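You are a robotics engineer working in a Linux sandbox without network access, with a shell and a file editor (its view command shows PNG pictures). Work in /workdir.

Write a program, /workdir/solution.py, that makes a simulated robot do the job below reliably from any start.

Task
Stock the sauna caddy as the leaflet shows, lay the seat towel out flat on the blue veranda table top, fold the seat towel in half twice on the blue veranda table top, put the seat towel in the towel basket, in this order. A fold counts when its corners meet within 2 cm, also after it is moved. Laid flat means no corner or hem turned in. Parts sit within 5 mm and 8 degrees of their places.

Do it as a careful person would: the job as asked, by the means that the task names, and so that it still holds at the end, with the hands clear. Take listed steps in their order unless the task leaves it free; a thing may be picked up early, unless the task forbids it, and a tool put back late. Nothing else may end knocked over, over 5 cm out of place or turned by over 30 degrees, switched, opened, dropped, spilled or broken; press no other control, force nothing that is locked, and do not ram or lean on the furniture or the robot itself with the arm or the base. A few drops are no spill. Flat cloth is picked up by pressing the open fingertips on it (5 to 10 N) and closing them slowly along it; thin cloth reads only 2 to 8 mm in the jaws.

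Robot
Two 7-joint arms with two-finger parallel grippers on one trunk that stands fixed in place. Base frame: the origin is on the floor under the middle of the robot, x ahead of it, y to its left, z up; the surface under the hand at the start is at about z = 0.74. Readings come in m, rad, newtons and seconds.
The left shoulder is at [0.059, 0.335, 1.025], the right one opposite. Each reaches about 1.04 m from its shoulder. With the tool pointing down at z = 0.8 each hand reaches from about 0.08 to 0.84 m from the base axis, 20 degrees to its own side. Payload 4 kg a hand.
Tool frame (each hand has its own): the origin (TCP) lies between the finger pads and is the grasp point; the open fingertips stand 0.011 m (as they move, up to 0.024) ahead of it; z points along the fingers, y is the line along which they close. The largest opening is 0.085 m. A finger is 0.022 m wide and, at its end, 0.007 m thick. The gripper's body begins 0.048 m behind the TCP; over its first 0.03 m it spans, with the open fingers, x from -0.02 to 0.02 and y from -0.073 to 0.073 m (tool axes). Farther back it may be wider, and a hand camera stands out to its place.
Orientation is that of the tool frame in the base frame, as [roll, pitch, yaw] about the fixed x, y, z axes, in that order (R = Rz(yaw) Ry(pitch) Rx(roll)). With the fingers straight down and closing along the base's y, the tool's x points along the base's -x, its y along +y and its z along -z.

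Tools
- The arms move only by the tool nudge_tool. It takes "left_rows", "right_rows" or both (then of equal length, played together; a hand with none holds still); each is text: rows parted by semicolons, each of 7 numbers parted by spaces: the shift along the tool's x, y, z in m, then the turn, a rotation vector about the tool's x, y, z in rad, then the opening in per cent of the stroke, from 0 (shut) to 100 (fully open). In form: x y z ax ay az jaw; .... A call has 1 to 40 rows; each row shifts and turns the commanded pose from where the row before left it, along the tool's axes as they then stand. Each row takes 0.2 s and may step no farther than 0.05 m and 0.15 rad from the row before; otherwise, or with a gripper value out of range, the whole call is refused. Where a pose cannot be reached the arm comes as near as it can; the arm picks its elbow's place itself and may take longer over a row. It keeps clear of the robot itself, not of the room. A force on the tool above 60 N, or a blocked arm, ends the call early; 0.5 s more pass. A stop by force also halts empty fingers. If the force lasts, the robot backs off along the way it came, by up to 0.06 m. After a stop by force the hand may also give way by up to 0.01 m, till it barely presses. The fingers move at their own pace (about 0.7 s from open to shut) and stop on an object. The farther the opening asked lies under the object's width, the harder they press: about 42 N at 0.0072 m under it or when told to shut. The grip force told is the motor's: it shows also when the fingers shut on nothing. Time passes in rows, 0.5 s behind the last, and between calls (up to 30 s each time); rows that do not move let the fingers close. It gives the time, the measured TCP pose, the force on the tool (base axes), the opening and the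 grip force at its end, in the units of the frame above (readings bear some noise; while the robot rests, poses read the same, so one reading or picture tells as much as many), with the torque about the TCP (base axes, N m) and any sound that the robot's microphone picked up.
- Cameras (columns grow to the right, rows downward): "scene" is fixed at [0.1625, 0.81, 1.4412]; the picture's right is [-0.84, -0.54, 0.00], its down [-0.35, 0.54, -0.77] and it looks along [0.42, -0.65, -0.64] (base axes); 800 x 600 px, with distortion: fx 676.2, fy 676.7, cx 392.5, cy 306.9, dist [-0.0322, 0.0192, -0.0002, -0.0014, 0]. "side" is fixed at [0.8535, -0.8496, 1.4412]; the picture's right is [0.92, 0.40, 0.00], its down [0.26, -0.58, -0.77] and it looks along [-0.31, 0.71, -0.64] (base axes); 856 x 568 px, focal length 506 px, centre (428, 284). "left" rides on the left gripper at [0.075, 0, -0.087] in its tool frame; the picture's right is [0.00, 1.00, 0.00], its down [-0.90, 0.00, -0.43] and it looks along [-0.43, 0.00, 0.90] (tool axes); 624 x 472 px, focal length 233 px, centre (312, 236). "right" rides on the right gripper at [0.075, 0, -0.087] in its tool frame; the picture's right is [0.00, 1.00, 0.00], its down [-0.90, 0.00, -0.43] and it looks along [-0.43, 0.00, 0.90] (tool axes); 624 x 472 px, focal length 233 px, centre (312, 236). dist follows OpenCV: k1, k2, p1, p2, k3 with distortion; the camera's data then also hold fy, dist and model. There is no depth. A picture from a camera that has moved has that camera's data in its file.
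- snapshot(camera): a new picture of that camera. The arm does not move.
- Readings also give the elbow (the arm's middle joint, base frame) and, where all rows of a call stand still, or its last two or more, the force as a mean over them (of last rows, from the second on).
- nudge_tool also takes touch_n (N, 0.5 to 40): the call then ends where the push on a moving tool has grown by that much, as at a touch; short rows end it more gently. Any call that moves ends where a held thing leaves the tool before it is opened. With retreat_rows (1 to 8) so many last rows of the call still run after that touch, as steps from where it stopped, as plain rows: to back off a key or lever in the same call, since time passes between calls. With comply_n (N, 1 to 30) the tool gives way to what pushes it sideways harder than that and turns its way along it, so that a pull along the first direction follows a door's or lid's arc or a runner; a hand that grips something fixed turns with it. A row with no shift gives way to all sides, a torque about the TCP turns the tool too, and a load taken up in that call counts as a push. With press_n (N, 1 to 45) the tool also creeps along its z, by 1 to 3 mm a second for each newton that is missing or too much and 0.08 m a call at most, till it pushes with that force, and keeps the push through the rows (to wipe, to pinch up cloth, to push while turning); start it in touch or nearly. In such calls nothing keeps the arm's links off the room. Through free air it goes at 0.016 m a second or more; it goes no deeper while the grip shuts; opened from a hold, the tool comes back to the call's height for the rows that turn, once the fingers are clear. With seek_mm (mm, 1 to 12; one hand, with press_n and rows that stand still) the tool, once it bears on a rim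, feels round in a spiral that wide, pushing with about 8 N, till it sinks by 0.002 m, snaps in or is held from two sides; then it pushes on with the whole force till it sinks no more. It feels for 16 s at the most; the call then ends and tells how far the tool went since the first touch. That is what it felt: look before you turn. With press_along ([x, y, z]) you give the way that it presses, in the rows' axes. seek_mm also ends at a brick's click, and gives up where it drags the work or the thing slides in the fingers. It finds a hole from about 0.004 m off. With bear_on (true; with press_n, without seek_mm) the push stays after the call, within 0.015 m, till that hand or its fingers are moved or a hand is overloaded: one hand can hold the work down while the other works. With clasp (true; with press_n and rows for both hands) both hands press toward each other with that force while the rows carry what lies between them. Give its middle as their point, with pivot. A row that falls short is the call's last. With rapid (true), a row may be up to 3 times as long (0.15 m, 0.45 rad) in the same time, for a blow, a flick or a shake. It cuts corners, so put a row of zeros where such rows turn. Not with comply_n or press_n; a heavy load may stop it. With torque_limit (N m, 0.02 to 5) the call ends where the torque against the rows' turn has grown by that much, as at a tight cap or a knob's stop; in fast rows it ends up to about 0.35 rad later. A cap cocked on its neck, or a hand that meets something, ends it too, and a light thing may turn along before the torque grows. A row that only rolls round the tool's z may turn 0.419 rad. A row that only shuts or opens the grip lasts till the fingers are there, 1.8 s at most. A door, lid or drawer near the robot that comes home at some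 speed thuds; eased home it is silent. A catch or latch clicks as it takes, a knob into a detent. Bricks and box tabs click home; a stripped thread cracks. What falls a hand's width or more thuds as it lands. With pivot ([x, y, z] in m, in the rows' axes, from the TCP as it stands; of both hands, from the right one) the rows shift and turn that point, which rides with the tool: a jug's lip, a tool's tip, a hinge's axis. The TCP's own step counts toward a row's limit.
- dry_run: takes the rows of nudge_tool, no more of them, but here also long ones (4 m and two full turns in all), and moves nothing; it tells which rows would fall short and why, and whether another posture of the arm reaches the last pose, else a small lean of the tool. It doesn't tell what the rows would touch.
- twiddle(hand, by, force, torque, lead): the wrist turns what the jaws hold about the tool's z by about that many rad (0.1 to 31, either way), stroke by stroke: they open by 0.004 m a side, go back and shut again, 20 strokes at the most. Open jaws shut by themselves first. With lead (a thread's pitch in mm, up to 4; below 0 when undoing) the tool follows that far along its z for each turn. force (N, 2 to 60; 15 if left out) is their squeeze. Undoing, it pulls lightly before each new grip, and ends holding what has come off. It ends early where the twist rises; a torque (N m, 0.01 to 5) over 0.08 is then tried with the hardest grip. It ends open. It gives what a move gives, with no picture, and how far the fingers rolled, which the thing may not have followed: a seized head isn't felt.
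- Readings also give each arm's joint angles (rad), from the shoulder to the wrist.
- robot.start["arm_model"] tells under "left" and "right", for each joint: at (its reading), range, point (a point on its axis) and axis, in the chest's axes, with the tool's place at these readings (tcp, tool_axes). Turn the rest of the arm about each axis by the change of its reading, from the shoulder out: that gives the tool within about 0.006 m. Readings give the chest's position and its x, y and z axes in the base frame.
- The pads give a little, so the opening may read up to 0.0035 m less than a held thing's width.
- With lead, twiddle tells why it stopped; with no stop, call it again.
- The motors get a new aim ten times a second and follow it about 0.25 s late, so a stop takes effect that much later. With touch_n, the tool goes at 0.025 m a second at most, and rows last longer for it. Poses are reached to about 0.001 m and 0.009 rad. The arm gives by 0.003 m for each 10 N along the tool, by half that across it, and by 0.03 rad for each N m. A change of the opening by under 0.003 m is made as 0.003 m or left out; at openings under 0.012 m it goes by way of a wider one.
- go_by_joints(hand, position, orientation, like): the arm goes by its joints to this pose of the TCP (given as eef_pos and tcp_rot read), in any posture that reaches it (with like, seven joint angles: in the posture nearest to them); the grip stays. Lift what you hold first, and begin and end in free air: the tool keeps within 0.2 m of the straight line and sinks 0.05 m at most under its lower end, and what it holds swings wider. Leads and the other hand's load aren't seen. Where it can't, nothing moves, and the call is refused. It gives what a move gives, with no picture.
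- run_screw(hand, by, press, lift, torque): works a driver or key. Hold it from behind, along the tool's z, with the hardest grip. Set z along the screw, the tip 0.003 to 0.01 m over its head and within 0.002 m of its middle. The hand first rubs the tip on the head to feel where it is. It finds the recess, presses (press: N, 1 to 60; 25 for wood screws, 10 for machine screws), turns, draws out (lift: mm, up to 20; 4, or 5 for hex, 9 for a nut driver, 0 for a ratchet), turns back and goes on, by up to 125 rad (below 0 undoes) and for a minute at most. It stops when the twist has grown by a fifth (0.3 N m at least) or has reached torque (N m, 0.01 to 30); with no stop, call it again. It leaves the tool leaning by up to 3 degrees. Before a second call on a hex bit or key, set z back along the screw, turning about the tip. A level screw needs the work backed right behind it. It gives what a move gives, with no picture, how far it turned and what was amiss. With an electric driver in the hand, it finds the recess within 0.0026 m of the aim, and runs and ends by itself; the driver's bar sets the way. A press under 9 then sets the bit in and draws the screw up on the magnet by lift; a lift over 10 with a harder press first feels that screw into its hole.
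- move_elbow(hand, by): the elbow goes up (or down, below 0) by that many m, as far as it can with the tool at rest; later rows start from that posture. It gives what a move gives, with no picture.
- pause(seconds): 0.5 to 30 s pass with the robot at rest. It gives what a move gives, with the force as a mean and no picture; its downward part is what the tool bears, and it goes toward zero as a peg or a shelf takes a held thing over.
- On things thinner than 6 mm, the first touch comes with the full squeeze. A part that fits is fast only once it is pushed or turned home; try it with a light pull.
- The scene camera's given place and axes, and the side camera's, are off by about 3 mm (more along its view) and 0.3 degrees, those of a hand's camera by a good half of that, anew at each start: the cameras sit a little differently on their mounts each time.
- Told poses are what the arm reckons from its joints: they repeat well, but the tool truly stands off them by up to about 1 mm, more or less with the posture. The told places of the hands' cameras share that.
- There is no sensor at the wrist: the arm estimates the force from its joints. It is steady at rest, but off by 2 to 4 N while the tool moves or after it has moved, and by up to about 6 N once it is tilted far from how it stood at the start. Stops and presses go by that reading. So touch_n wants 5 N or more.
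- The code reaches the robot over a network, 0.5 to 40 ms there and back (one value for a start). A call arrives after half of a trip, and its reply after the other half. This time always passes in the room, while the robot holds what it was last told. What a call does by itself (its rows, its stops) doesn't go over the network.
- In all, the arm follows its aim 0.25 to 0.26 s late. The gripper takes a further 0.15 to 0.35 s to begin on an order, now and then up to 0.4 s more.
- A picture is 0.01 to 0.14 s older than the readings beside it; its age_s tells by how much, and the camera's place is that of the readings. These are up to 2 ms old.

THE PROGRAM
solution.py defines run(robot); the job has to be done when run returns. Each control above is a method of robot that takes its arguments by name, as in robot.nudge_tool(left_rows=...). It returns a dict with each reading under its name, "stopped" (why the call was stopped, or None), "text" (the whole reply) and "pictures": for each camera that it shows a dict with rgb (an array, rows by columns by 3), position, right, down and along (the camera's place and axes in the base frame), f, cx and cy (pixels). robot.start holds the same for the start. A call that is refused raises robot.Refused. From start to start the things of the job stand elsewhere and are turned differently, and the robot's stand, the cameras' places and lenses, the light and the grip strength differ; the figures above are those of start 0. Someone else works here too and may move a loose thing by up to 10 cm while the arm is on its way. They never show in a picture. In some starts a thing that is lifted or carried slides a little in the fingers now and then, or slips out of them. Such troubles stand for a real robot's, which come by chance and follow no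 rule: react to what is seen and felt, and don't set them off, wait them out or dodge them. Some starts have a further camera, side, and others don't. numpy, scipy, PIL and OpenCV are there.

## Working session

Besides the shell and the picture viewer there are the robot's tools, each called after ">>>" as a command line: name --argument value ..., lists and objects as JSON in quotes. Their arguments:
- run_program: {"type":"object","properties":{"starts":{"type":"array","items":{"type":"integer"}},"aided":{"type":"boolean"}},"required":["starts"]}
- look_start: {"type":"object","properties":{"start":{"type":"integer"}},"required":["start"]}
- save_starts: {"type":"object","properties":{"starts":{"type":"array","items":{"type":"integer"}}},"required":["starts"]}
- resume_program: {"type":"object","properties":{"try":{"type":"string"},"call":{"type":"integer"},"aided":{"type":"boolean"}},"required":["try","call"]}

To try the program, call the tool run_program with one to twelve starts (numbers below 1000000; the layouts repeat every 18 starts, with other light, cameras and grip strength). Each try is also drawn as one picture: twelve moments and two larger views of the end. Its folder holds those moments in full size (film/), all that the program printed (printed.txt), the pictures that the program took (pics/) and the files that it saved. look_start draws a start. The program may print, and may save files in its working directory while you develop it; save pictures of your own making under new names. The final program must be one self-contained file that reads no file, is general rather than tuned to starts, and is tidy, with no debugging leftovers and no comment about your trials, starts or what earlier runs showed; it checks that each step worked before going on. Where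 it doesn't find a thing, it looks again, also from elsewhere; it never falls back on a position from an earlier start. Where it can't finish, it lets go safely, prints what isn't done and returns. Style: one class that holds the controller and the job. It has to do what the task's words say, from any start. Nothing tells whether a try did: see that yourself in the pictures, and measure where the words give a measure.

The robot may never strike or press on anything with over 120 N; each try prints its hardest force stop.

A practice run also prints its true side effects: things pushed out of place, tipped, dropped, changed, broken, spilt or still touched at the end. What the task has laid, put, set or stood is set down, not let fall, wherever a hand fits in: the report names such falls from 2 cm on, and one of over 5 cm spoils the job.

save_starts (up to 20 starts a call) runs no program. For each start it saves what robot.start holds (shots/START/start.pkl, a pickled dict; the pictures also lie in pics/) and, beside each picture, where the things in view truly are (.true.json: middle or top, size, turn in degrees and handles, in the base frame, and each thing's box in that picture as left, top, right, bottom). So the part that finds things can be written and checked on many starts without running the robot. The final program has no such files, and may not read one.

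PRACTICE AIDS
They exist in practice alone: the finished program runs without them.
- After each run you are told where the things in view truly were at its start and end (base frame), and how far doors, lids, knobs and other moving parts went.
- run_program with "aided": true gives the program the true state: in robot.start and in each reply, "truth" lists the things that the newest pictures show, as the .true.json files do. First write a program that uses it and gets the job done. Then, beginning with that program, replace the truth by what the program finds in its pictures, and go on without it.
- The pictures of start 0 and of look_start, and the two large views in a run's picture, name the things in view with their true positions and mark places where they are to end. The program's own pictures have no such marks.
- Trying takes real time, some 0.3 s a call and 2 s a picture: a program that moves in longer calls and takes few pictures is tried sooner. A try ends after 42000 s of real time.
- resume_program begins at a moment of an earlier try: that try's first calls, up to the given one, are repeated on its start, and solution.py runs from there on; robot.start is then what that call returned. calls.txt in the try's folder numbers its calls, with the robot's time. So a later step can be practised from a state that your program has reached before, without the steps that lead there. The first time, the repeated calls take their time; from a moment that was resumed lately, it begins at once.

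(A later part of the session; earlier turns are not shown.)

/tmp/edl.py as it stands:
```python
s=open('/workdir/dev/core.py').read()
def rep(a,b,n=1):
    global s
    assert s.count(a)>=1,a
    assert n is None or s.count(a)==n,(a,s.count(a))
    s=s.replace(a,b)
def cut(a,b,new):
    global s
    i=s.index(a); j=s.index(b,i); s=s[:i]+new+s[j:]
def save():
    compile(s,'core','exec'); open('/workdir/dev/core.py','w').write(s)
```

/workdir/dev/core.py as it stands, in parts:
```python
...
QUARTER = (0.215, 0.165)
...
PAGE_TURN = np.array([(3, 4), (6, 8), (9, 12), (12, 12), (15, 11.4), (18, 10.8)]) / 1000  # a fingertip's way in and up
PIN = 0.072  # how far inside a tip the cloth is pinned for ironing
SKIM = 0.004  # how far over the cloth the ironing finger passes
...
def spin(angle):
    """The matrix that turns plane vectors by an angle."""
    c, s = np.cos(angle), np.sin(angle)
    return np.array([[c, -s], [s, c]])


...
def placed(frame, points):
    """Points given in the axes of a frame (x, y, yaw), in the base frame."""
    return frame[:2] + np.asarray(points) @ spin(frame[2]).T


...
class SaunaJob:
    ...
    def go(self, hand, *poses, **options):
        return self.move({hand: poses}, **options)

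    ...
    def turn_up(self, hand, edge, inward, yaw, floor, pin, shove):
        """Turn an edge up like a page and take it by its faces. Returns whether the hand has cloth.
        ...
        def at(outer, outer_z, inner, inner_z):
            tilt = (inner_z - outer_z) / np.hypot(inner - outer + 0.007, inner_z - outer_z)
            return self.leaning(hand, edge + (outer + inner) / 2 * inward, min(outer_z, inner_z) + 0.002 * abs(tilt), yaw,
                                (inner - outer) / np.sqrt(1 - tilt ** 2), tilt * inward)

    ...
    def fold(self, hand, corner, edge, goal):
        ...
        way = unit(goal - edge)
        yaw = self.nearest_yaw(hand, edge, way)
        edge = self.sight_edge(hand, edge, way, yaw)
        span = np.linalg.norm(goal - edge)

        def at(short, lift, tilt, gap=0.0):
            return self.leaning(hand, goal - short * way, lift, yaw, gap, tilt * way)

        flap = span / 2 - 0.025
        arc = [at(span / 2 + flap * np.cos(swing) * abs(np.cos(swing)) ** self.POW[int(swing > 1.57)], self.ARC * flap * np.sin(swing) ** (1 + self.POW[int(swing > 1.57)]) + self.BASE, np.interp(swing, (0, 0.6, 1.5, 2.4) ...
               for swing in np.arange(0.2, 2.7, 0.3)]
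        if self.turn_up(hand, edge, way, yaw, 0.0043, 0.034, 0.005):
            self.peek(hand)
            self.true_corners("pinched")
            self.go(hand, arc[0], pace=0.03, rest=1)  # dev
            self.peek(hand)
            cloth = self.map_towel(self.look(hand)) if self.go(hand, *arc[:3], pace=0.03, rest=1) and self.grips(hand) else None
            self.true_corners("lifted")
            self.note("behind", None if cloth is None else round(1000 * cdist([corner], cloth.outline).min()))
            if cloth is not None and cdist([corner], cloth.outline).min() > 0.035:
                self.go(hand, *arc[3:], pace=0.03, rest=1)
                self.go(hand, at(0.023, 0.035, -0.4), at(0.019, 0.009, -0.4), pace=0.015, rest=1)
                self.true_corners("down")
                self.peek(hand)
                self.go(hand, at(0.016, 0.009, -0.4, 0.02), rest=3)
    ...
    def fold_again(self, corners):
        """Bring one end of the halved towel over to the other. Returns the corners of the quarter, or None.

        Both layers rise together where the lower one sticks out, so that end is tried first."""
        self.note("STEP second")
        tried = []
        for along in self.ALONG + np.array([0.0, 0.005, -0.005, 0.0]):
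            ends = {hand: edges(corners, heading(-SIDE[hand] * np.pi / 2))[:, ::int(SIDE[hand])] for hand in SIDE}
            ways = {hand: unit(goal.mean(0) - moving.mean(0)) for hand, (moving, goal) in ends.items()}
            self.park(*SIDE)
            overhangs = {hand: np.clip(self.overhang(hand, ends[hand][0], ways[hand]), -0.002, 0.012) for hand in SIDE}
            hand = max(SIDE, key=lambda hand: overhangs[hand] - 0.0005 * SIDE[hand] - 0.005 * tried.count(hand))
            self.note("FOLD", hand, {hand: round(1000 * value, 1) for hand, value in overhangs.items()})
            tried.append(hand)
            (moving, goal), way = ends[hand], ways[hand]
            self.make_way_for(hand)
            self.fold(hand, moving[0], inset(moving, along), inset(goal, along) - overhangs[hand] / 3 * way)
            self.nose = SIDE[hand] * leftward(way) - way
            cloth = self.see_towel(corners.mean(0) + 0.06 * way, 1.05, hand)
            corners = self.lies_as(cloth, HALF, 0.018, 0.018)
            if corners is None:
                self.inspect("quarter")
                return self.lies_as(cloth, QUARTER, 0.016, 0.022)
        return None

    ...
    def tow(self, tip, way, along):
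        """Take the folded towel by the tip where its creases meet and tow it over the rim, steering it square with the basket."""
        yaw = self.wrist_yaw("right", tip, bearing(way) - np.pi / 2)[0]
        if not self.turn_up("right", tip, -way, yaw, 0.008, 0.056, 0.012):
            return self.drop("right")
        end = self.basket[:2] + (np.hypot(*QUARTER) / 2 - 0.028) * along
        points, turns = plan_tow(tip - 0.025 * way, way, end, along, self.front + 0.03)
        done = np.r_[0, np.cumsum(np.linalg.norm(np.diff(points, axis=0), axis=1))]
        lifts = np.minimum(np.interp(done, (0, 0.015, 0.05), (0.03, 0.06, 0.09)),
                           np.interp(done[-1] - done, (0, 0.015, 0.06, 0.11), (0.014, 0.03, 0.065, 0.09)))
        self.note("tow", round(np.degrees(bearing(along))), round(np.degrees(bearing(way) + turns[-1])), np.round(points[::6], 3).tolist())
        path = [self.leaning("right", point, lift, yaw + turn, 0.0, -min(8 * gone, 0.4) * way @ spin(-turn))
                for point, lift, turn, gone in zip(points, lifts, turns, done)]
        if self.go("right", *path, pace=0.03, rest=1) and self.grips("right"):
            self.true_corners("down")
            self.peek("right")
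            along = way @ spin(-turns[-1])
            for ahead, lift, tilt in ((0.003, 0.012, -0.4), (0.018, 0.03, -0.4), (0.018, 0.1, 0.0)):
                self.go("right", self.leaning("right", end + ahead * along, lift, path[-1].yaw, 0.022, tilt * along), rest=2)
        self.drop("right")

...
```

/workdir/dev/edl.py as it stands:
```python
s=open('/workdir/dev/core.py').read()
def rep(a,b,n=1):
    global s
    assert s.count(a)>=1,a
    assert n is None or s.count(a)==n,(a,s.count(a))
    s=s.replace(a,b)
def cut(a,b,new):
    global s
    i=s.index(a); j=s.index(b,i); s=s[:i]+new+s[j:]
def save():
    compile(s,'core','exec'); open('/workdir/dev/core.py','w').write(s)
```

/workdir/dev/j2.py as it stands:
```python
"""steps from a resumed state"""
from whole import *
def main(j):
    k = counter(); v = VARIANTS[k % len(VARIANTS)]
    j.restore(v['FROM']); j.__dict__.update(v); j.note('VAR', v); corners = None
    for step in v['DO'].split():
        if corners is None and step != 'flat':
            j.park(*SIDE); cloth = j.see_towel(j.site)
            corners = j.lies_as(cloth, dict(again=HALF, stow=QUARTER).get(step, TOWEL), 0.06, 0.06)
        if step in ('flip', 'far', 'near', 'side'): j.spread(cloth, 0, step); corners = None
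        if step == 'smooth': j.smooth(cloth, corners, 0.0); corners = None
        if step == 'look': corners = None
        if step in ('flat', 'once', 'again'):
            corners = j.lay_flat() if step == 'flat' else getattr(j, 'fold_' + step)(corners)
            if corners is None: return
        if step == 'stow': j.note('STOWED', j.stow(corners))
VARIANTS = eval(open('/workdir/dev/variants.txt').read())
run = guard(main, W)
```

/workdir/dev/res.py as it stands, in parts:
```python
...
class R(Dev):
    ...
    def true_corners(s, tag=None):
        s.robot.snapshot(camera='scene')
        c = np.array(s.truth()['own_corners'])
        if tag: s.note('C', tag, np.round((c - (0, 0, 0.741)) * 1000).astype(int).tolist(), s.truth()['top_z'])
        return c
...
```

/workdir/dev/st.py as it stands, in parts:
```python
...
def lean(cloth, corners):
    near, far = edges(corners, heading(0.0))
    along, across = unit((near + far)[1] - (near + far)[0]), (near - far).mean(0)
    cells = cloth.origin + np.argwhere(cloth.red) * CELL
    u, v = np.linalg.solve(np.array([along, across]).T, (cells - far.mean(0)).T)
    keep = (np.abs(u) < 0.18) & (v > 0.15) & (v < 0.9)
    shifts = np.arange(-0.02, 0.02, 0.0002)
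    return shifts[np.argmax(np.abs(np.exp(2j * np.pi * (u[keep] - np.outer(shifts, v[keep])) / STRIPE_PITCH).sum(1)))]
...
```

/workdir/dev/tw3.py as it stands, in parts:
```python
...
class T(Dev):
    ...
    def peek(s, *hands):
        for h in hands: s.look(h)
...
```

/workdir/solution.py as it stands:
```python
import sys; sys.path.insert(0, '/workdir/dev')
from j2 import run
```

View /workdir/v/a.png

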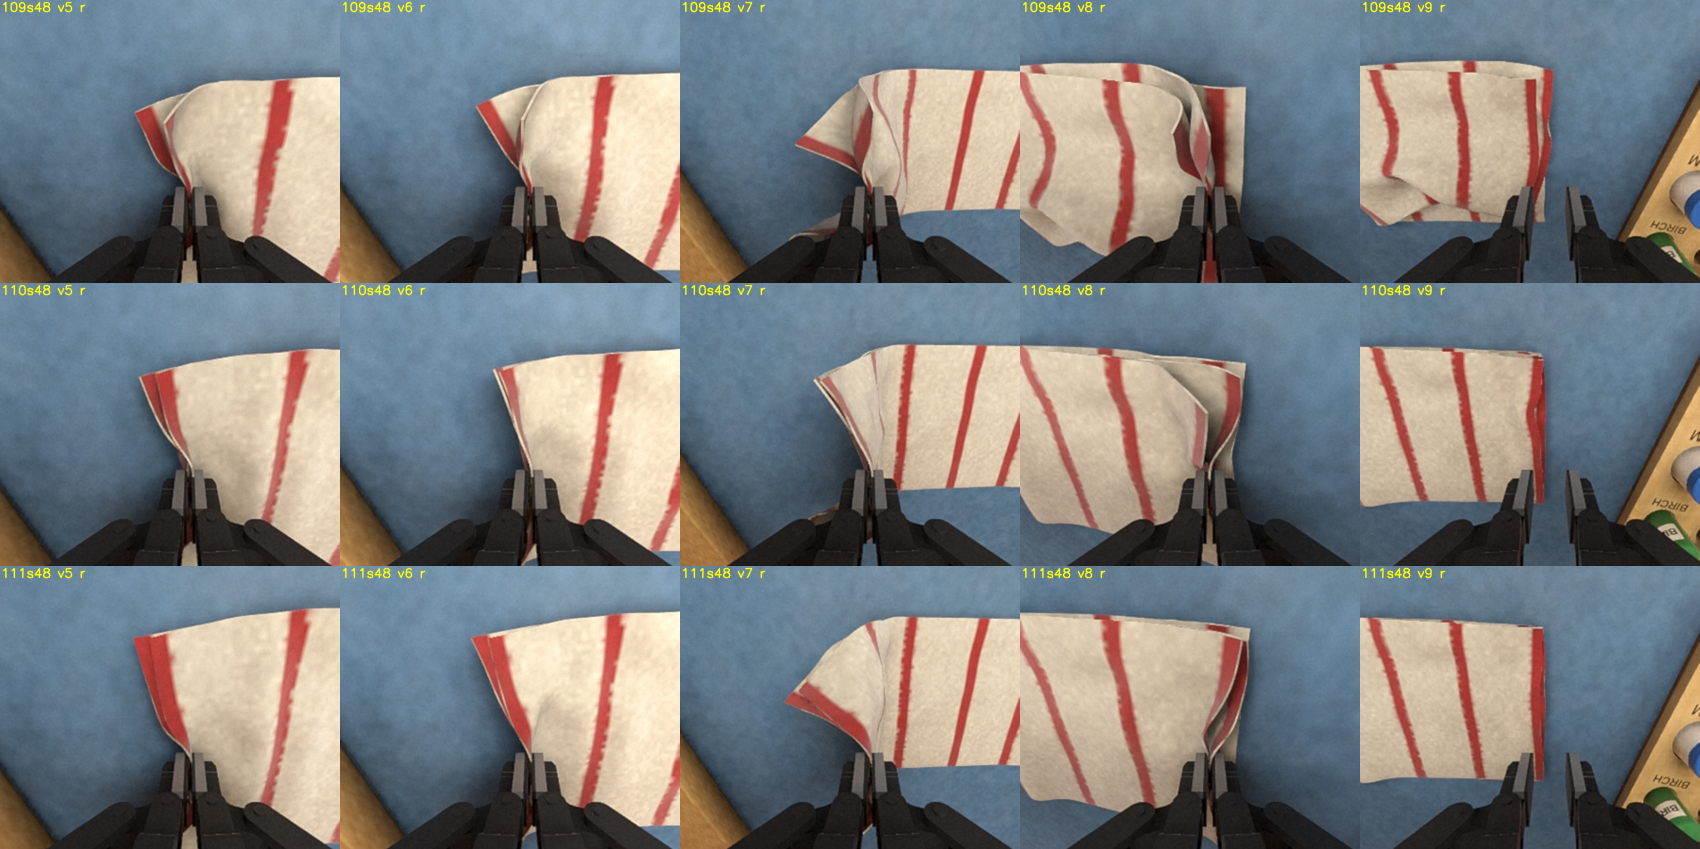

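```bash
cd /workdir/dev; python3 - <<'E'
from edl import *
rep('''            self.true_corners("pinched")
            self.go(hand, arc[0], pace=0.03, rest=1)  # dev
            self.peek(hand)
''','')
rep('self.ALONG + np.array([0.0, 0.005, -0.005, 0.0])','(0.08, 0.085, 0.076, 0.08)')
cut('        flap = span / 2 - 0.025','        if self.turn_up(hand, edge, way','''        arc = [at(span / 2 + short, lift, tilt) for short, lift, tilt in SWING]
''')
import numpy as np
sw=np.arange(0.2,2.7,0.3); f=0.191
A=np.c_[f*np.cos(sw)*abs(np.cos(sw))**0.3, .85*f*np.sin(sw)**1.3+.006, np.interp(sw,(0,.6,1.5,2.4),(0,.1,0,-.3))]
print(A.round(3))
rep('''PIN = 0.072''','''# The way of a flap's edge over the crease: how far before the crease, how high, and how the fingers lean.
SWING = ((0.186, 0.026, 0.03), (0.161, 0.068, 0.08), (0.119, 0.111, 0.08), (0.068, 0.146, 0.04), (0.019, 0.165, 0.0),
         (-0.013, 0.167, -0.07), (-0.061, 0.149, -0.17), (-0.113, 0.117, -0.27), (-0.156, 0.075, -0.3))
PIN = 0.072''')
save()
E
cd ..; echo "[dict(FROM='100_start48', DO='stow', nose=np.array([1.0,-1.0]))]" > dev/variants.txt; echo 0 > dev/count.txt
```

```text
[[ 0.186  0.026  0.033]
 [ 0.161  0.068  0.083]
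 [ 0.119  0.111  0.078]
 [ 0.068  0.146  0.044]
 [ 0.019  0.165  0.011]
 [-0.013  0.167 -0.067]
 [-0.061  0.149 -0.167]
 [-0.113  0.117 -0.267]
 [-0.156  0.075 -0.3  ]]
```

>>> resume_program --try "100_start48" --call 298 --aided true

```text
start 48: the program ran to its end; ended at 573 s after 30 calls; force stops 0; side effects: none; picture: runs/112_start48/film.png
truly, at the start (base frame, m): sauna caddy middle [0.467, 0.405, 0.751], turned -106.0 degrees; brown scent bottle middle [0.365, 0.054, 0.785], turned -21.0 degrees; green scent bottle middle [0.593, 0.131, 0.785], turned -97.0 degrees; grey scent bottle middle [0.605, 0.192, 0.785], turned -51.0 degrees; foot balm pot middle [0.309, 0.153, 0.766], turned 176.0 degrees; round yellow soap middle [0.596, 0.03, 0.758], turned 32.0 degrees; round bath brush middle [0.281, 0.073, 0.773], turned -104.0 degrees; berry cordial can middle [0.476, 0.241, 0.786], turned 92.0 degrees; berry cordial can middle [0.479, 0.103, 0.786], turned 64.0 degrees; seat towel middle [0.396, -0.065, 0.759], its own corners [[0.406, 0.04, 0.741], [0.461, -0.108, 0.741], [0.342, -0.18, 0.742], [0.297, -0.013, 0.756]], 27% lying open; blue veranda table top top [0.57, 0.0, 0.74], turned -90.0 degrees; towel basket top [0.498, -0.392, 0.745], turned -77.0 degrees; sauna caddy leaflet middle [0.773, 0.359, 0.873], turned -89.0 degrees; towel basket middle [0.498, -0.392, 0.76], turned -77.0 degrees
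truly, at the end (base frame, m): sauna caddy middle [0.467, 0.405, 0.751], turned -106.0 degrees; brown scent bottle middle [0.517, 0.426, 0.793], turned -54.0 degrees; green scent bottle middle [0.498, 0.361, 0.793], turned -33.0 degrees; grey scent bottle middle [0.444, 0.448, 0.793], turned -51.0 degrees; foot balm pot middle [0.424, 0.379, 0.774], turned -172.0 degrees; round yellow soap middle [0.37, 0.468, 0.766], turned 36.0 degrees; round bath brush middle [0.35, 0.402, 0.781], turned -104.0 degrees; berry cordial can middle [0.573, 0.34, 0.794], turned -5.0 degrees; berry cordial can middle [0.592, 0.407, 0.794], turned 60.0 degrees; seat towel middle [0.483, -0.387, 0.748], its own corners [[0.557, -0.277, 0.747], [0.56, -0.281, 0.753], [0.549, -0.283, 0.754], [0.555, -0.277, 0.746]], 26% lying open; blue veranda table top top [0.57, 0.0, 0.74], turned -90.0 degrees; towel basket top [0.498, -0.392, 0.745], turned -77.0 degrees; towel basket middle [0.498, -0.392, 0.76], turned -77.0 degrees
```

```bash
cd /workdir && dev/lg
```

```text
/workdir/runs/112_start48
[0 v-1 r0] VAR {'FROM': '100_start48','DO': 'stow','nose': array([ 1.,-1.])}
[3 v0 r5] sheet [7. 5. 9. 5.] stray 5.3 area 1.083
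[3 v0 r5] STEP stow
[7 v1 r11] basket now [ 1. -3.  6.] 0.88
[9 v1 r19] rest 0.0024 [-0.4,-0.5,0.4]
[13 v2 r36] sheet [6. 2. 8. 2.] stray 7.0 area 1.067
[14 v2 r37] C moved [[477,48,2],[477,56,6],[475,50,8],[480,44,0]] 0.757
[14 v2 r37] == moved 13
[16 v3 r39] basket now [-1.  1. -6.] 0.88
[19 v3 r66] eased [0.0031]
[19 v3 r66] tow -130 -128 [[0.571,-0.175],[0.623,-0.248],[0.617,-0.322],[0.552,-0.398],[0.43,-0.475]]
[21 v3 r118] C down [[558,-275,6],[561,-278,12],[550,-280,13],[556,-275,5]] 0.772
[29 v5 r141] sheet [-0.  2.  2. -0.] stray 4.0 area 1.026
[30 v5 r142] C moved [[557,-277,6],[560,-281,12],[549,-283,13],[555,-277,5]] 0.76
[30 v5 r142] == moved 12
[30 v5 r142] STOWED True
```

```bash
cd /workdir/dev; python3 - <<'E'
from edl import *
rep('end = self.basket[:2] + (np.hypot(*QUARTER) / 2 - 0.028) * along','end = placed(self.basket, np.sign(along @ spin(self.basket[2])) * (0.076, 0.066))')
save()
E
cat > story.py <<'E'
"""one line per step of a whole try"""
import sys, re, glob, numpy as np
for pat in sys.argv[1:]:
  for d in sorted(glob.glob('/workdir/runs/'+pat+'*'), key=lambda d:(d[:17],int(d.split('start')[1]))):
    out=[]; late=False
    for l in open(d+'/log.txt'):
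        if m:=re.search(r'v(\d+) .* T round open (\S+) top (\S+) (.*)',l):
            c=np.array(eval(m[4])); s=np.linalg.norm(np.roll(c,-1,0)[:,:2]-c[:,:2],axis=1)
            out.append(f'v{m[1]}:{m[2][1:]}'+(f"({round(1000*max((0.432,0.332,0.432,0.332)-s))})" if float(m[2])>0.9 else f"^{round(1000*(float(m[3])-.741))}" if late else ''))
        elif m:=re.search(r'STEP (\w+)',l): out.append(m[1].upper()); late=m[1]!='smooth'
        elif m:=re.search(r'\] hems \w+ \[\]',l): out.append('heap'); late=False
        elif m:=re.search(r'\] LAY (\w+) ',l): out.append(m[1]); late=False
        elif m:=re.search(r'\] eased \[(\S+?)\]',l): out.append('e'+str(round(1000*float(m[1]),1))) if late else 0
        elif m:=re.search(r'\] FOLD (\w)',l): out.append(m[1].upper()+'['+'/'.join(str(round(float(x))) for x in re.findall(r'\((-?[\d.]+)\)',l))+']')
        elif m:=re.search(r'\] behind (\w+)',l): out.append('b'+m[1])
        elif '] rest ' in l: out.append('slide')
        elif '] tow ' in l: out.append('tow')
        elif 'T kite' in l: out.append('k')
        elif m:=re.search(r'span 0(\.\d\d)',l): out.append(m[1])
        elif 'no room' in l: out.append('#') if out[-1]!='#' else 0
        elif 'held thing left' in l: out.append('SLIP')
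        elif 'STOP' in l: out.append('STOP')
        elif 'out of reach' in l: out.append('R')
        elif 'hung False' in l: out.append('lost')
        elif m:=re.search(r'== (\w+) (\d+|\[.*?\])',l): out.append('<'+','.join(re.findall(r'\d+',m[2]))+'>')
        elif 'Traceback' in l: out.append('CRASH')
        elif 'SETBACK' in l: out.append('setback')
        elif m:=re.search(r'DONE (\d)',l): out.append('DONE'+m[1])
        elif m:=re.search(r'VAR (.*)',l): out.append(re.sub(r"[{}' ]|[A-Z0-9]+':",'',m[1]))
        if m:=re.search(r' r(\d+)\]',l): t=m[1]
    print(d.split('/')[-1],f'r{t}',' '.join(o for o in out if o))
E
cd ..; sed -i 's/from .* import run/from whole import run/' solution.py; df -h /workdir | tail -1; nproc
```

```text
/dev/vda        252G  2.3G   79G   3% /
2
```

>>> run_program --starts '[54,55,56,57,58,59,62,63,65,67,68,71]' --aided true

```text
start 54: the program did not end by itself; ended at 1126 s after 574 calls; force stops 0; side effects: seat towel is still touched; picture: runs/113_start54/film.png
truly, at the start (base frame, m): sauna caddy middle [0.624, 0.397, 0.751], turned -97.0 degrees; brown scent bottle middle [0.557, 0.236, 0.785], turned -179.0 degrees; green scent bottle middle [0.739, 0.134, 0.785], turned -42.0 degrees; grey scent bottle middle [0.589, 0.069, 0.785], turned 160.0 degrees; foot balm pot middle [0.453, 0.125, 0.766], turned 87.0 degrees; round yellow soap middle [0.47, -0.024, 0.758], turned 64.0 degrees; round bath brush middle [0.493, 0.202, 0.773], turned 22.0 degrees; berry cordial can middle [0.609, 0.159, 0.786], turned -103.0 degrees; berry cordial can middle [0.716, 0.054, 0.786], turned 119.0 degrees; seat towel middle [0.546, -0.115, 0.759], its own corners [[0.556, -0.01, 0.741], [0.611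, -0.158, 0.741], [0.492, -0.231, 0.742], [0.447, -0.064, 0.756]], 27% lying open; blue veranda table top top [0.72, -0.05, 0.74], turned -90.0 degrees; towel basket top [0.595, -0.42, 0.745], turned -90.0 degrees; towel basket middle [0.595, -0.42, 0.76], turned -90.0 degrees
truly, at the end (base frame, m): sauna caddy middle [0.624, 0.397, 0.751], turned -97.0 degrees; brown scent bottle middle [0.671, 0.427, 0.793], turned 158.0 degrees; green scent bottle middle [0.662, 0.359, 0.793], turned -11.0 degrees; grey scent bottle middle [0.593, 0.436, 0.793], turned 160.0 degrees; foot balm pot middle [0.584, 0.367, 0.774], turned 86.0 degrees; round yellow soap middle [0.518, 0.446, 0.766], turned 64.0 degrees; round bath brush middle [0.509, 0.376, 0.781], turned 23.0 degrees; berry cordial can middle [0.738, 0.346, 0.794], turned -126.0 degrees; berry cordial can middle [0.747, 0.418, 0.794], turned 119.0 degrees; seat towel middle [0.648, -0.015, 0.749], its own corners [[0.557, -0.171, 0.743], [0.683, 0.187, 0.756], [0.617, 0.143, 0.741], [0.634, -0.237, 0.741]], 40% lying open; blue veranda table top top [0.72, -0.05, 0.74], turned -90.0 degrees; towel basket top [0.595, -0.42, 0.745], turned -90.0 degrees; sauna caddy leaflet middle [0.911, 0.313, 0.873], turned -91.0 degrees; towel basket middle [0.595, -0.42, 0.76], turned -90.0 degrees

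start 55: the program ran to its end; ended at 435 s after 250 calls; force stops 0; side effects: none; picture: runs/113_start55/film.png
truly, at the start (base frame, m): sauna caddy middle [0.561, 0.389, 0.751], turned -28.0 degrees; brown scent bottle middle [0.429, -0.008, 0.785], turned 22.0 degrees; green scent bottle middle [0.731, 0.097, 0.785], turned 148.0 degrees; grey scent bottle middle [0.512, 0.038, 0.785], turned -38.0 degrees; foot balm pot middle [0.36, 0.183, 0.766], turned 151.0 degrees; round yellow soap middle [0.371, 0.062, 0.758], turned -112.0 degrees; round bath brush middle [0.584, 0.117, 0.773], turned 130.0 degrees; berry cordial can middle [0.466, 0.115, 0.786], turned -96.0 degrees; berry cordial can middle [0.605, 0.026, 0.786], turned -14.0 degrees; seat towel middle [0.497, -0.165, 0.759], its own corners [[0.506, -0.06, 0.741], [0.561, -0.208, 0.741], [0.442, -0.28, 0.742], [0.397, -0.113, 0.756]], 27% lying open; blue veranda table top top [0.67, -0.1, 0.74], turned -90.0 degrees; towel basket top [0.617, -0.441, 0.745], turned -89.0 degrees; sauna caddy leaflet middle [0.898, 0.174, 0.873], turned -88.0 degrees
truly, at the end (base frame, m): sauna caddy middle [0.561, 0.389, 0.751], turned -28.0 degrees; brown scent bottle middle [0.55, 0.444, 0.793], turned -84.0 degrees; green scent bottle middle [0.612, 0.411, 0.793], turned -175.0 degrees; grey scent bottle middle [0.514, 0.375, 0.793], turned -38.0 degrees; foot balm pot middle [0.575, 0.342, 0.774], turned 150.0 degrees; round yellow soap middle [0.476, 0.308, 0.766], turned -112.0 degrees; round bath brush middle [0.539, 0.275, 0.781], turned 130.0 degrees; berry cordial can middle [0.589, 0.511, 0.794], turned -96.0 degrees; berry cordial can middle [0.648, 0.479, 0.794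], turned -16.0 degrees; seat towel middle [0.535, -0.109, 0.741], its own corners [[0.368, 0.095, 0.752], [0.378, -0.329, 0.741], [0.709, -0.318, 0.741], [0.691, 0.112, 0.741]], 98% lying open; blue veranda table top top [0.67, -0.1, 0.74], turned -90.0 degrees; towel basket top [0.617, -0.441, 0.745], turned -89.0 degrees
Not done: fold it once; fold it again; put it in the basket

start 56: the program ran to its end; ended at 623 s after 330 calls; force stops 0; side effects: none; picture: runs/113_start56/film.png
truly, at the start (base frame, m): sauna caddy middle [0.458, 0.451, 0.751], turned -72.0 degrees; brown scent bottle middle [0.56, 0.113, 0.785], turned 12.0 degrees; green scent bottle middle [0.623, 0.136, 0.785], turned -70.0 degrees; grey scent bottle middle [0.398, 0.045, 0.785], turned -65.0 degrees; foot balm pot middle [0.278, 0.171, 0.766], turned 80.0 degrees; round yellow soap middle [0.312, 0.008, 0.758], turned 90.0 degrees; round bath brush middle [0.351, 0.141, 0.773], turned 159.0 degrees; berry cordial can middle [0.452, 0.178, 0.786], turned 37.0 degrees; berry cordial can middle [0.546, 0.035, 0.786], turned 141.0 degrees; seat towel middle [0.396, -0.115, 0.759], its own corners [[0.406, -0.01, 0.741], [0.461, -0.158, 0.741], [0.342, -0.231, 0.742], [0.297, -0.064, 0.756]], 27% lying open; blue veranda table top top [0.57, -0.05, 0.74], turned -90.0 degrees; towel basket top [0.52, -0.409, 0.745], turned -95.0 degrees; sauna caddy leaflet middle [0.767, 0.287, 0.873], turned -89.0 degrees; towel basket middle [0.52, -0.409, 0.76], turned -95.0 degrees
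truly, at the end (base frame, m): sauna caddy middle [0.458, 0.451, 0.751], turned -72.0 degrees; brown scent bottle middle [0.489, 0.498, 0.793], turned 27.0 degrees; green scent bottle middle [0.51, 0.43, 0.793], turned -71.0 degrees; grey scent bottle middle [0.415, 0.473, 0.793], turned -28.0 degrees; foot balm pot middle [0.436, 0.407, 0.774], turned 94.0 degrees; round yellow soap middle [0.342, 0.451, 0.766], turned 89.0 degrees; round bath brush middle [0.363, 0.382, 0.781], turned 159.0 degrees; berry cordial can middle [0.562, 0.52, 0.794], turned 37.0 degrees; berry cordial can middle [0.584, 0.455, 0.794], turned 51.0 degrees; seat towel middle [0.437, -0.003, 0.742], its own corners [[0.591, 0.221, 0.741], [0.613, -0.205, 0.741], [0.282, -0.229, 0.741], [0.261, 0.202, 0.741]], 99% lying open; blue veranda table top top [0.57, -0.05, 0.74], turned -90.0 degrees; towel basket top [0.52, -0.409, 0.745], turned -95.0 degrees; towel basket middle [0.52, -0.409, 0.76], turned -95.0 degrees
The robot refused a move: it found no way there; nothing moved
Not done: lay the towel flat; fold it once; fold it again; put it in the basket

start 57: the program did not end by itself; ended at 1299 s after 625 calls; force stops 0; side effects: none; picture: runs/113_start57/film.png
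truly, at the start (base frame, m): sauna caddy middle [0.473, 0.561, 0.751], turned 115.0 degrees; brown scent bottle middle [0.479, 0.303, 0.785], turned 155.0 degrees; green scent bottle middle [0.588, 0.142, 0.785], turned 103.0 degrees; grey scent bottle middle [0.608, 0.213, 0.785], turned -35.0 degrees; foot balm pot middle [0.351, 0.342, 0.766], turned 102.0 degrees; round yellow soap middle [0.411, 0.201, 0.758], turned -47.0 degrees; round bath brush middle [0.508, 0.208, 0.773], turned 154.0 degrees; berry cordial can middle [0.285, 0.178, 0.786], turned 116.0 degrees; berry cordial can middle [0.569, 0.308, 0.786], turned 21.0 degrees; seat towel middle [0.446, 0.035, 0.759], its own corners [[0.456, 0.14, 0.741], [0.511, -0.008, 0.741], [0.392, -0.081, 0.742], [0.347, 0.086, 0.756]], 27% lying open; blue veranda table top top [0.62, 0.1, 0.74], turned -90.0 degrees; towel basket top [0.465, -0.278, 0.745], turned -90.0 degrees; sauna caddy leaflet middle [0.825, 0.49, 0.873], turned -81.0 degrees; towel basket middle [0.465, -0.278, 0.76], turned -90.0 degrees
truly, at the end (base frame, m): sauna caddy middle [0.473, 0.561, 0.751], turned 115.0 degrees; brown scent bottle middle [0.449, 0.511, 0.793], turned 170.0 degrees; green scent bottle middle [0.418, 0.575, 0.793], turned 43.0 degrees; grey scent bottle middle [0.519, 0.544, 0.793], turned -27.0 degrees; foot balm pot middle [0.489, 0.608, 0.774], turned 103.0 degrees; round yellow soap middle [0.589, 0.575, 0.766], turned -47.0 degrees; round bath brush middle [0.56, 0.64, 0.781], turned 168.0 degrees; berry cordial can middle [0.348, 0.543, 0.794], turned 78.0 degrees; berry cordial can middle [0.378, 0.479, 0.794], turned 21.0 degrees; seat towel middle [0.438, 0.131, 0.743], its own corners [[0.377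, 0.35, 0.741], [0.359, -0.08, 0.741], [0.353, -0.084, 0.741], [0.389, 0.339, 0.742]], 50% lying open; blue veranda table top top [0.62, 0.1, 0.74], turned -90.0 degrees; towel basket top [0.465, -0.278, 0.745], turned -90.0 degrees; sauna caddy leaflet middle [0.825, 0.49, 0.873], turned -81.0 degrees; towel basket middle [0.465, -0.278, 0.76], turned -90.0 degrees

start 58: the program ran to its end; ended at 506 s after 290 calls; force stops 0; side effects: none; picture: runs/113_start58/film.png
truly, at the start (base frame, m): sauna caddy middle [0.492, 0.472, 0.751], turned 64.0 degrees; brown scent bottle middle [0.674, 0.213, 0.785], turned 88.0 degrees; green scent bottle middle [0.622, 0.141, 0.785], turned -108.0 degrees; grey scent bottle middle [0.534, 0.16, 0.785], turned 113.0 degrees; foot balm pot middle [0.396, 0.123, 0.766], turned 169.0 degrees; round yellow soap middle [0.348, 0.047, 0.758], turned -174.0 degrees; round bath brush middle [0.362, 0.207, 0.773], turned -112.0 degrees; berry cordial can middle [0.523, 0.257, 0.786], turned -95.0 degrees; berry cordial can middle [0.642, 0.049, 0.786], turned -125.0 degrees; seat towel middle [0.446, -0.065, 0.759], its own corners [[0.456, 0.04, 0.741], [0.511, -0.108, 0.741], [0.392, -0.18, 0.742], [0.347, -0.013, 0.756]], 27% lying open; blue veranda table top top [0.62, 0.0, 0.74], turned -90.0 degrees; towel basket top [0.488, -0.379, 0.745], turned -107.0 degrees; towel basket middle [0.488, -0.379, 0.76], turned -107.0 degrees; sauna caddy leaflet middle [0.845, 0.383, 0.873], turned -89.0 degrees
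truly, at the end (base frame, m): sauna caddy middle [0.492, 0.472, 0.751], turned 64.0 degrees; brown scent bottle middle [0.438, 0.459, 0.793], turned 57.0 degrees; green scent bottle middle [0.467, 0.523, 0.793], turned -4.0 degrees; grey scent bottle middle [0.506, 0.426, 0.793], turned 113.0 degrees; foot balm pot middle [0.537, 0.488, 0.774], turned 168.0 degrees; round yellow soap middle [0.576, 0.392, 0.766], turned -174.0 degrees; round bath brush middle [0.606, 0.454, 0.781], turned -112.0 degrees; berry cordial can middle [0.369, 0.492, 0.794], turned -94.0 degrees; berry cordial can middle [0.399, 0.556, 0.794], turned 167.0 degrees; seat towel middle [0.483, -0.374, 0.751], its own corners [[0.63, -0.32, 0.748], [0.437, -0.37, 0.76], [0.588, -0.329, 0.749], [0.627, -0.32, 0.746]], 27% lying open; blue veranda table top top [0.62, 0.0, 0.74], turned -90.0 degrees; towel basket top [0.488, -0.379, 0.745], turned -107.0 degrees; towel basket middle [0.488, -0.379, 0.76], turned -107.0 degrees

start 59: the program ran to its end; ended at 858 s after 440 calls; force stops 0; side effects: none; picture: runs/113_start59/film.png
truly, at the start (base frame, m): sauna caddy middle [0.569, 0.392, 0.751], turned -88.0 degrees; brown scent bottle middle [0.616, 0.081, 0.785], turned 59.0 degrees; green scent bottle middle [0.62, 0.273, 0.785], turned -117.0 degrees; grey scent bottle middle [0.61, 0.181, 0.785], turned 14.0 degrees; foot balm pot middle [0.376, 0.205, 0.766], turned -93.0 degrees; round yellow soap middle [0.472, 0.158, 0.758], turned 172.0 degrees; round bath brush middle [0.534, 0.226, 0.773], turned -5.0 degrees; berry cordial can middle [0.727, 0.202, 0.786], turned -2.0 degrees; berry cordial can middle [0.712, 0.085, 0.786], turned -1.0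 degrees; seat towel middle [0.496, -0.065, 0.759], its own corners [[0.506, 0.04, 0.741], [0.561, -0.108, 0.741], [0.442, -0.181, 0.742], [0.397, -0.014, 0.756]], 27% lying open; blue veranda table top top [0.67, 0.0, 0.74], turned -90.0 degrees; towel basket top [0.483, -0.354, 0.745], turned -87.0 degrees; towel basket middle [0.483, -0.354, 0.76], turned -87.0 degrees
truly, at the end (base frame, m): sauna caddy middle [0.569, 0.392, 0.751], turned -88.0 degrees; brown scent bottle middle [0.61, 0.428, 0.793], turned 67.0 degrees; green scent bottle middle [0.613, 0.358, 0.793], turned -169.0 degrees; grey scent bottle middle [0.533, 0.425, 0.793], turned -46.0 degrees; foot balm pot middle [0.537, 0.354, 0.774], turned -93.0 degrees; round yellow soap middle [0.458, 0.423, 0.766], turned 172.0 degrees; round bath brush middle [0.459, 0.352, 0.781], turned -4.0 degrees; berry cordial can middle [0.686, 0.431, 0.794], turned -2.0 degrees; berry cordial can middle [0.691, 0.359, 0.794], turned -84.0 degrees; seat towel middle [0.476, -0.353, 0.75], its own corners [[0.372, -0.306, 0.748], [0.376, -0.269, 0.746], [0.377, -0.27, 0.755], [0.389, -0.355, 0.75]], 26% lying open; blue veranda table top top [0.67, 0.0, 0.74], turned -90.0 degrees; towel basket top [0.483, -0.354, 0.745], turned -87.0 degrees; towel basket middle [0.483, -0.354, 0.76], turned -87.0 degrees

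start 62: the program did not end by itself; ended at 1236 s after 583 calls; force stops 0; side effects: seat towel is still touched; picture: runs/113_start62/film.png
truly, at the start (base frame, m): sauna caddy middle [0.51, 0.428, 0.751], turned -89.0 degrees; brown scent bottle middle [0.55, 0.133, 0.785], turned -89.0 degrees; green scent bottle middle [0.524, 0.232, 0.785], turned 77.0 degrees; grey scent bottle middle [0.606, 0.053, 0.785], turned 131.0 degrees; foot balm pot middle [0.403, 0.138, 0.766], turned 31.0 degrees; round yellow soap middle [0.324, 0.039, 0.758], turned 140.0 degrees; round bath brush middle [0.484, 0.14, 0.773], turned 18.0 degrees; berry cordial can middle [0.535, 0.057, 0.786], turned 96.0 degrees; berry cordial can middle [0.433, 0.047, 0.786], turned -158.0 degrees; seat towel middle [0.446, -0.115, 0.759], its own corners [[0.456, -0.01, 0.741], [0.511, -0.158, 0.741], [0.392, -0.23, 0.742], [0.347, -0.063, 0.756]], 27% lying open; blue veranda table top top [0.62, -0.05, 0.74], turned -90.0 degrees; towel basket top [0.468, -0.425, 0.745], turned -107.0 degrees; towel basket middle [0.468, -0.425, 0.76], turned -107.0 degrees; sauna caddy leaflet middle [0.812, 0.275, 0.873], turned -98.0 degrees
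truly, at the end (base frame, m): sauna caddy middle [0.51, 0.428, 0.751], turned -89.0 degrees; brown scent bottle middle [0.553, 0.464, 0.793], turned -44.0 degrees; green scent bottle middle [0.554, 0.394, 0.793], turned 39.0 degrees; grey scent bottle middle [0.476, 0.463, 0.793], turned 139.0 degrees; foot balm pot middle [0.478, 0.394, 0.774], turned 31.0 degrees; round yellow soap middle [0.398, 0.46, 0.766], turned 140.0 degrees; round bath brush middle [0.401, 0.392, 0.781], turned 18.0 degrees; berry cordial can middle [0.63, 0.465, 0.794], turned 96.0 degrees; berry cordial can middle [0.631, 0.395, 0.794], turned -127.0 degrees; seat towel middle [0.475, 0.012, 0.759], its own corners [[0.449, -0.17, 0.775], [0.509, 0.167, 0.75], [0.547, 0.205, 0.741], [0.467, -0.157, 0.745]], 22% lying open; blue veranda table top top [0.62, -0.05, 0.74], turned -90.0 degrees; towel basket top [0.468, -0.425, 0.745], turned -107.0 degrees; towel basket middle [0.468, -0.425, 0.76], turned -107.0 degrees

start 63: the program ran to its end; ended at 552 s after 311 calls; force stops 0; side effects: none; picture: runs/113_start63/film.png
truly, at the start (base frame, m): sauna caddy middle [0.526, 0.373, 0.751], turned -91.0 degrees; brown scent bottle middle [0.524, 0.252, 0.785], turned -102.0 degrees; green scent bottle middle [0.686, 0.256, 0.785], turned -153.0 degrees; grey scent bottle middle [0.479, 0.152, 0.785], turned 40.0 degrees; foot balm pot middle [0.612, 0.245, 0.766], turned 69.0 degrees; round yellow soap middle [0.387, 0.031, 0.758], turned -149.0 degrees; round bath brush middle [0.582, 0.158, 0.773], turned 125.0 degrees; berry cordial can middle [0.648, -0.005, 0.786], turned 55.0 degrees; berry cordial can middle [0.666, 0.103, 0.786], turned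 -114.0 degrees; seat towel middle [0.496, -0.065, 0.759], its own corners [[0.506, 0.04, 0.741], [0.561, -0.108, 0.741], [0.442, -0.18, 0.742], [0.397, -0.013, 0.756]], 27% lying open; blue veranda table top top [0.67, 0.0, 0.74], turned -90.0 degrees; towel basket top [0.51, -0.346, 0.745], turned -94.0 degrees; towel basket middle [0.51, -0.346, 0.76], turned -94.0 degrees; sauna caddy leaflet middle [0.895, 0.328, 0.873], turned -89.0 degrees
truly, at the end (base frame, m): sauna caddy middle [0.526, 0.373, 0.751], turned -91.0 degrees; brown scent bottle middle [0.57, 0.407, 0.793], turned -154.0 degrees; green scent bottle middle [0.569, 0.337, 0.793], turned -123.0 degrees; grey scent bottle middle [0.493, 0.408, 0.793], turned 40.0 degrees; foot balm pot middle [0.494, 0.338, 0.774], turned 91.0 degrees; round yellow soap middle [0.417, 0.41, 0.766], turned -149.0 degrees; round bath brush middle [0.415, 0.34, 0.781], turned 125.0 degrees; berry cordial can middle [0.647, 0.335, 0.794], turned -35.0 degrees; berry cordial can middle [0.647, 0.405, 0.794], turned -114.0 degrees; seat towel middle [0.514, -0.375, 0.751], its own corners [[0.404, -0.291, 0.75], [0.405, -0.292, 0.746], [0.402, -0.31, 0.746], [0.434, -0.318, 0.773]], 25% lying open; blue veranda table top top [0.67, 0.0, 0.74], turned -90.0 degrees; towel basket top [0.51, -0.346, 0.745], turned -94.0 degrees; towel basket middle [0.51, -0.346, 0.76], turned -94.0 degrees

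start 65: the program did not end by itself; ended at 1110 s after 553 calls; force stops 0; side effects: none; picture: runs/113_start65/film.png
truly, at the start (base frame, m): sauna caddy middle [0.518, 0.431, 0.751], turned -89.0 degrees; brown scent bottle middle [0.473, 0.252, 0.785], turned -10.0 degrees; green scent bottle middle [0.456, 0.054, 0.785], turned 76.0 degrees; grey scent bottle middle [0.583, 0.138, 0.785], turned 20.0 degrees; foot balm pot middle [0.299, 0.191, 0.766], turned 135.0 degrees; round yellow soap middle [0.364, 0.019, 0.758], turned -65.0 degrees; round bath brush middle [0.482, 0.181, 0.773], turned -59.0 degrees; berry cordial can middle [0.591, 0.212, 0.786], turned 46.0 degrees; berry cordial can middle [0.641, -0.006, 0.786], turned 26.0 degrees; seat towel middle [0.446, -0.115, 0.759], its own corners [[0.456, -0.01, 0.741], [0.511, -0.158, 0.741], [0.392, -0.23, 0.742], [0.347, -0.063, 0.756]], 27% lying open; blue veranda table top top [0.62, -0.05, 0.74], turned -90.0 degrees; towel basket top [0.538, -0.43, 0.745], turned -114.0 degrees; towel basket middle [0.538, -0.43, 0.76], turned -114.0 degrees; sauna caddy leaflet middle [0.83, 0.223, 0.873], turned -95.0 degrees
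truly, at the end (base frame, m): sauna caddy middle [0.518, 0.431, 0.751], turned -89.0 degrees; brown scent bottle middle [0.56, 0.468, 0.793], turned -92.0 degrees; green scent bottle middle [0.562, 0.397, 0.793], turned 136.0 degrees; grey scent bottle middle [0.483, 0.466, 0.793], turned 20.0 degrees; foot balm pot middle [0.485, 0.395, 0.774], turned 135.0 degrees; round yellow soap middle [0.406, 0.463, 0.766], turned -65.0 degrees; round bath brush middle [0.406, 0.392, 0.781], turned -59.0 degrees; berry cordial can middle [0.639, 0.401, 0.794], turned 39.0 degrees; berry cordial can middle [0.636, 0.47, 0.794], turned 26.0 degrees; seat towel middle [0.448, 0.034, 0.743], its own corners [[0.383, 0.251, 0.75], [0.365, -0.181, 0.741], [0.361, -0.179, 0.746], [0.397, 0.236, 0.743]], 51% lying open; blue veranda table top top [0.62, -0.05, 0.74], turned -90.0 degrees; towel basket top [0.538, -0.43, 0.745], turned -114.0 degrees; towel basket middle [0.538, -0.43, 0.76], turned -114.0 degrees

start 67: the program ran to its end; ended at 538 s after 309 calls; force stops 0; side effects: none; picture: runs/113_start67/film.png
truly, at the start (base frame, m): sauna caddy middle [0.469, 0.4, 0.751], turned -133.0 degrees; brown scent bottle middle [0.507, 0.04, 0.785], turned 161.0 degrees; green scent bottle middle [0.582, 0.121, 0.785], turned 81.0 degrees; grey scent bottle middle [0.321, 0.067, 0.785], turned -54.0 degrees; foot balm pot middle [0.421, 0.08, 0.766], turned 163.0 degrees; round yellow soap middle [0.677, -0.012, 0.758], turned 124.0 degrees; round bath brush middle [0.423, 0.152, 0.773], turned -106.0 degrees; berry cordial can middle [0.507, 0.168, 0.786], turned 170.0 degrees; berry cordial can middle [0.59, 0.054, 0.786], turned -85.0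 degrees; seat towel middle [0.446, -0.115, 0.759], its own corners [[0.456, -0.01, 0.741], [0.511, -0.158, 0.741], [0.392, -0.23, 0.742], [0.347, -0.063, 0.756]], 27% lying open; blue veranda table top top [0.62, -0.05, 0.74], turned -90.0 degrees; towel basket top [0.441, -0.391, 0.745], turned -91.0 degrees; towel basket middle [0.441, -0.391, 0.76], turned -91.0 degrees; sauna caddy leaflet middle [0.825, 0.271, 0.873], turned -86.0 degrees
truly, at the end (base frame, m): sauna caddy middle [0.469, 0.4, 0.751], turned -133.0 degrees; brown scent bottle middle [0.524, 0.396, 0.793], turned 176.0 degrees; green scent bottle middle [0.478, 0.344, 0.793], turned 7.0 degrees; grey scent bottle middle [0.468, 0.449, 0.793], turned -54.0 degrees; foot balm pot middle [0.42, 0.397, 0.774], turned -167.0 degrees; round yellow soap middle [0.412, 0.499, 0.766], turned 124.0 degrees; round bath brush middle [0.365, 0.449, 0.781], turned -24.0 degrees; berry cordial can middle [0.581, 0.342, 0.794], turned 170.0 degrees; berry cordial can middle [0.534, 0.291, 0.794], turned -86.0 degrees; seat towel middle [0.433, -0.398, 0.748], its own corners [[0.334, -0.33, 0.754], [0.332, -0.309, 0.746], [0.331, -0.313, 0.754], [0.329, -0.32, 0.754]], 27% lying open; blue veranda table top top [0.62, -0.05, 0.74], turned -90.0 degrees; towel basket top [0.441, -0.391, 0.745], turned -91.0 degrees; towel basket middle [0.441, -0.391, 0.76], turned -91.0 degrees

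start 68: the program ran to its end; ended at 568 s after 325 calls; force stops 0; side effects: none; picture: runs/113_start68/film.png
truly, at the start (base frame, m): sauna caddy middle [0.52, 0.503, 0.751], turned -80.0 degrees; brown scent bottle middle [0.558, 0.367, 0.785], turned -152.0 degrees; green scent bottle middle [0.593, 0.263, 0.785], turned 4.0 degrees; grey scent bottle middle [0.653, 0.175, 0.785], turned 31.0 degrees; foot balm pot middle [0.509, 0.163, 0.766], turned 122.0 degrees; round yellow soap middle [0.37, 0.152, 0.758], turned 21.0 degrees; round bath brush middle [0.489, 0.252, 0.773], turned -124.0 degrees; berry cordial can middle [0.578, 0.078, 0.786], turned -172.0 degrees; berry cordial can middle [0.694, 0.084, 0.786], turned 26.0 degrees; seat towel middle [0.446, -0.015, 0.759], its own corners [[0.456, 0.09, 0.741], [0.511, -0.058, 0.741], [0.392, -0.131, 0.742], [0.347, 0.036, 0.756]], 27% lying open; blue veranda table top top [0.62, 0.05, 0.74], turned -90.0 degrees; towel basket top [0.586, -0.29, 0.745], turned -92.0 degrees; towel basket middle [0.586, -0.29, 0.76], turned -92.0 degrees; sauna caddy leaflet middle [0.833, 0.447, 0.873], turned -87.0 degrees
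truly, at the end (base frame, m): sauna caddy middle [0.52, 0.503, 0.751], turned -80.0 degrees; brown scent bottle middle [0.557, 0.546, 0.793], turned -136.0 degrees; green scent bottle middle [0.569, 0.477, 0.793], turned -78.0 degrees; grey scent bottle middle [0.481, 0.533, 0.793], turned 31.0 degrees; foot balm pot middle [0.493, 0.463, 0.774], turned 119.0 degrees; round yellow soap middle [0.405, 0.519, 0.766], turned 47.0 degrees; round bath brush middle [0.417, 0.45, 0.781], turned -108.0 degrees; berry cordial can middle [0.633, 0.559, 0.794], turned -169.0 degrees; berry cordial can middle [0.645, 0.491, 0.794], turned -27.0 degrees; seat towel middle [0.584, -0.309, 0.75], its own corners [[0.481, -0.236, 0.749], [0.469, -0.226, 0.746], [0.463, -0.235, 0.746], [0.493, -0.263, 0.759]], 26% lying open; blue veranda table top top [0.62, 0.05, 0.74], turned -90.0 degrees; towel basket top [0.586, -0.29, 0.745], turned -92.0 degrees; towel basket middle [0.586, -0.29, 0.76], turned -92.0 degrees

start 71: the program ran to its end; ended at 349 s after 152 calls; force stops 0; side effects: none; picture: runs/113_start71/film.png
truly, at the start (base frame, m): sauna caddy middle [0.524, 0.587, 0.751], turned -42.0 degrees; brown scent bottle middle [0.484, 0.236, 0.785], turned -7.0 degrees; green scent bottle middle [0.392, 0.305, 0.785], turned -174.0 degrees; grey scent bottle middle [0.727, 0.197, 0.785], turned 174.0 degrees; foot balm pot middle [0.331, 0.305, 0.766], turned 97.0 degrees; round yellow soap middle [0.309, 0.443, 0.758], turned 16.0 degrees; round bath brush middle [0.616, 0.156, 0.773], turned -148.0 degrees; berry cordial can middle [0.655, 0.353, 0.786], turned 85.0 degrees; berry cordial can middle [0.567, 0.246, 0.786], turned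 96.0 degrees; seat towel middle [0.446, 0.035, 0.759], its own corners [[0.456, 0.14, 0.741], [0.511, -0.008, 0.741], [0.392, -0.081, 0.742], [0.347, 0.086, 0.756]], 27% lying open; blue veranda table top top [0.62, 0.1, 0.74], turned -90.0 degrees; towel basket top [0.48, -0.276, 0.745], turned -75.0 degrees; towel basket middle [0.48, -0.276, 0.76], turned -75.0 degrees
truly, at the end (base frame, m): sauna caddy middle [0.524, 0.587, 0.751], turned -42.0 degrees; brown scent bottle middle [0.484, 0.236, 0.785], turned -7.0 degrees; green scent bottle middle [0.392, 0.305, 0.785], turned -174.0 degrees; grey scent bottle middle [0.727, 0.197, 0.785], turned 174.0 degrees; foot balm pot middle [0.331, 0.305, 0.766], turned 97.0 degrees; round yellow soap middle [0.309, 0.443, 0.758], turned 16.0 degrees; round bath brush middle [0.616, 0.156, 0.773], turned -148.0 degrees; berry cordial can middle [0.7, 0.327, 0.766], turned 41.0 degrees; berry cordial can middle [0.578, 0.699, 0.794], turned 109.0 degrees; seat towel middle [0.446, 0.035, 0.759], its own corners [[0.456, 0.14, 0.741], [0.511, -0.008, 0.741], [0.392, -0.081, 0.742], [0.347, 0.086, 0.756]], 27% lying open; blue veranda table top top [0.62, 0.1, 0.74], turned -90.0 degrees; towel basket top [0.48, -0.276, 0.745], turned -75.0 degrees; towel basket middle [0.48, -0.276, 0.76], turned -75.0 degrees
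Not done: stock the caddy; lay the towel flat; fold it once; fold it again; put it in the basket
```

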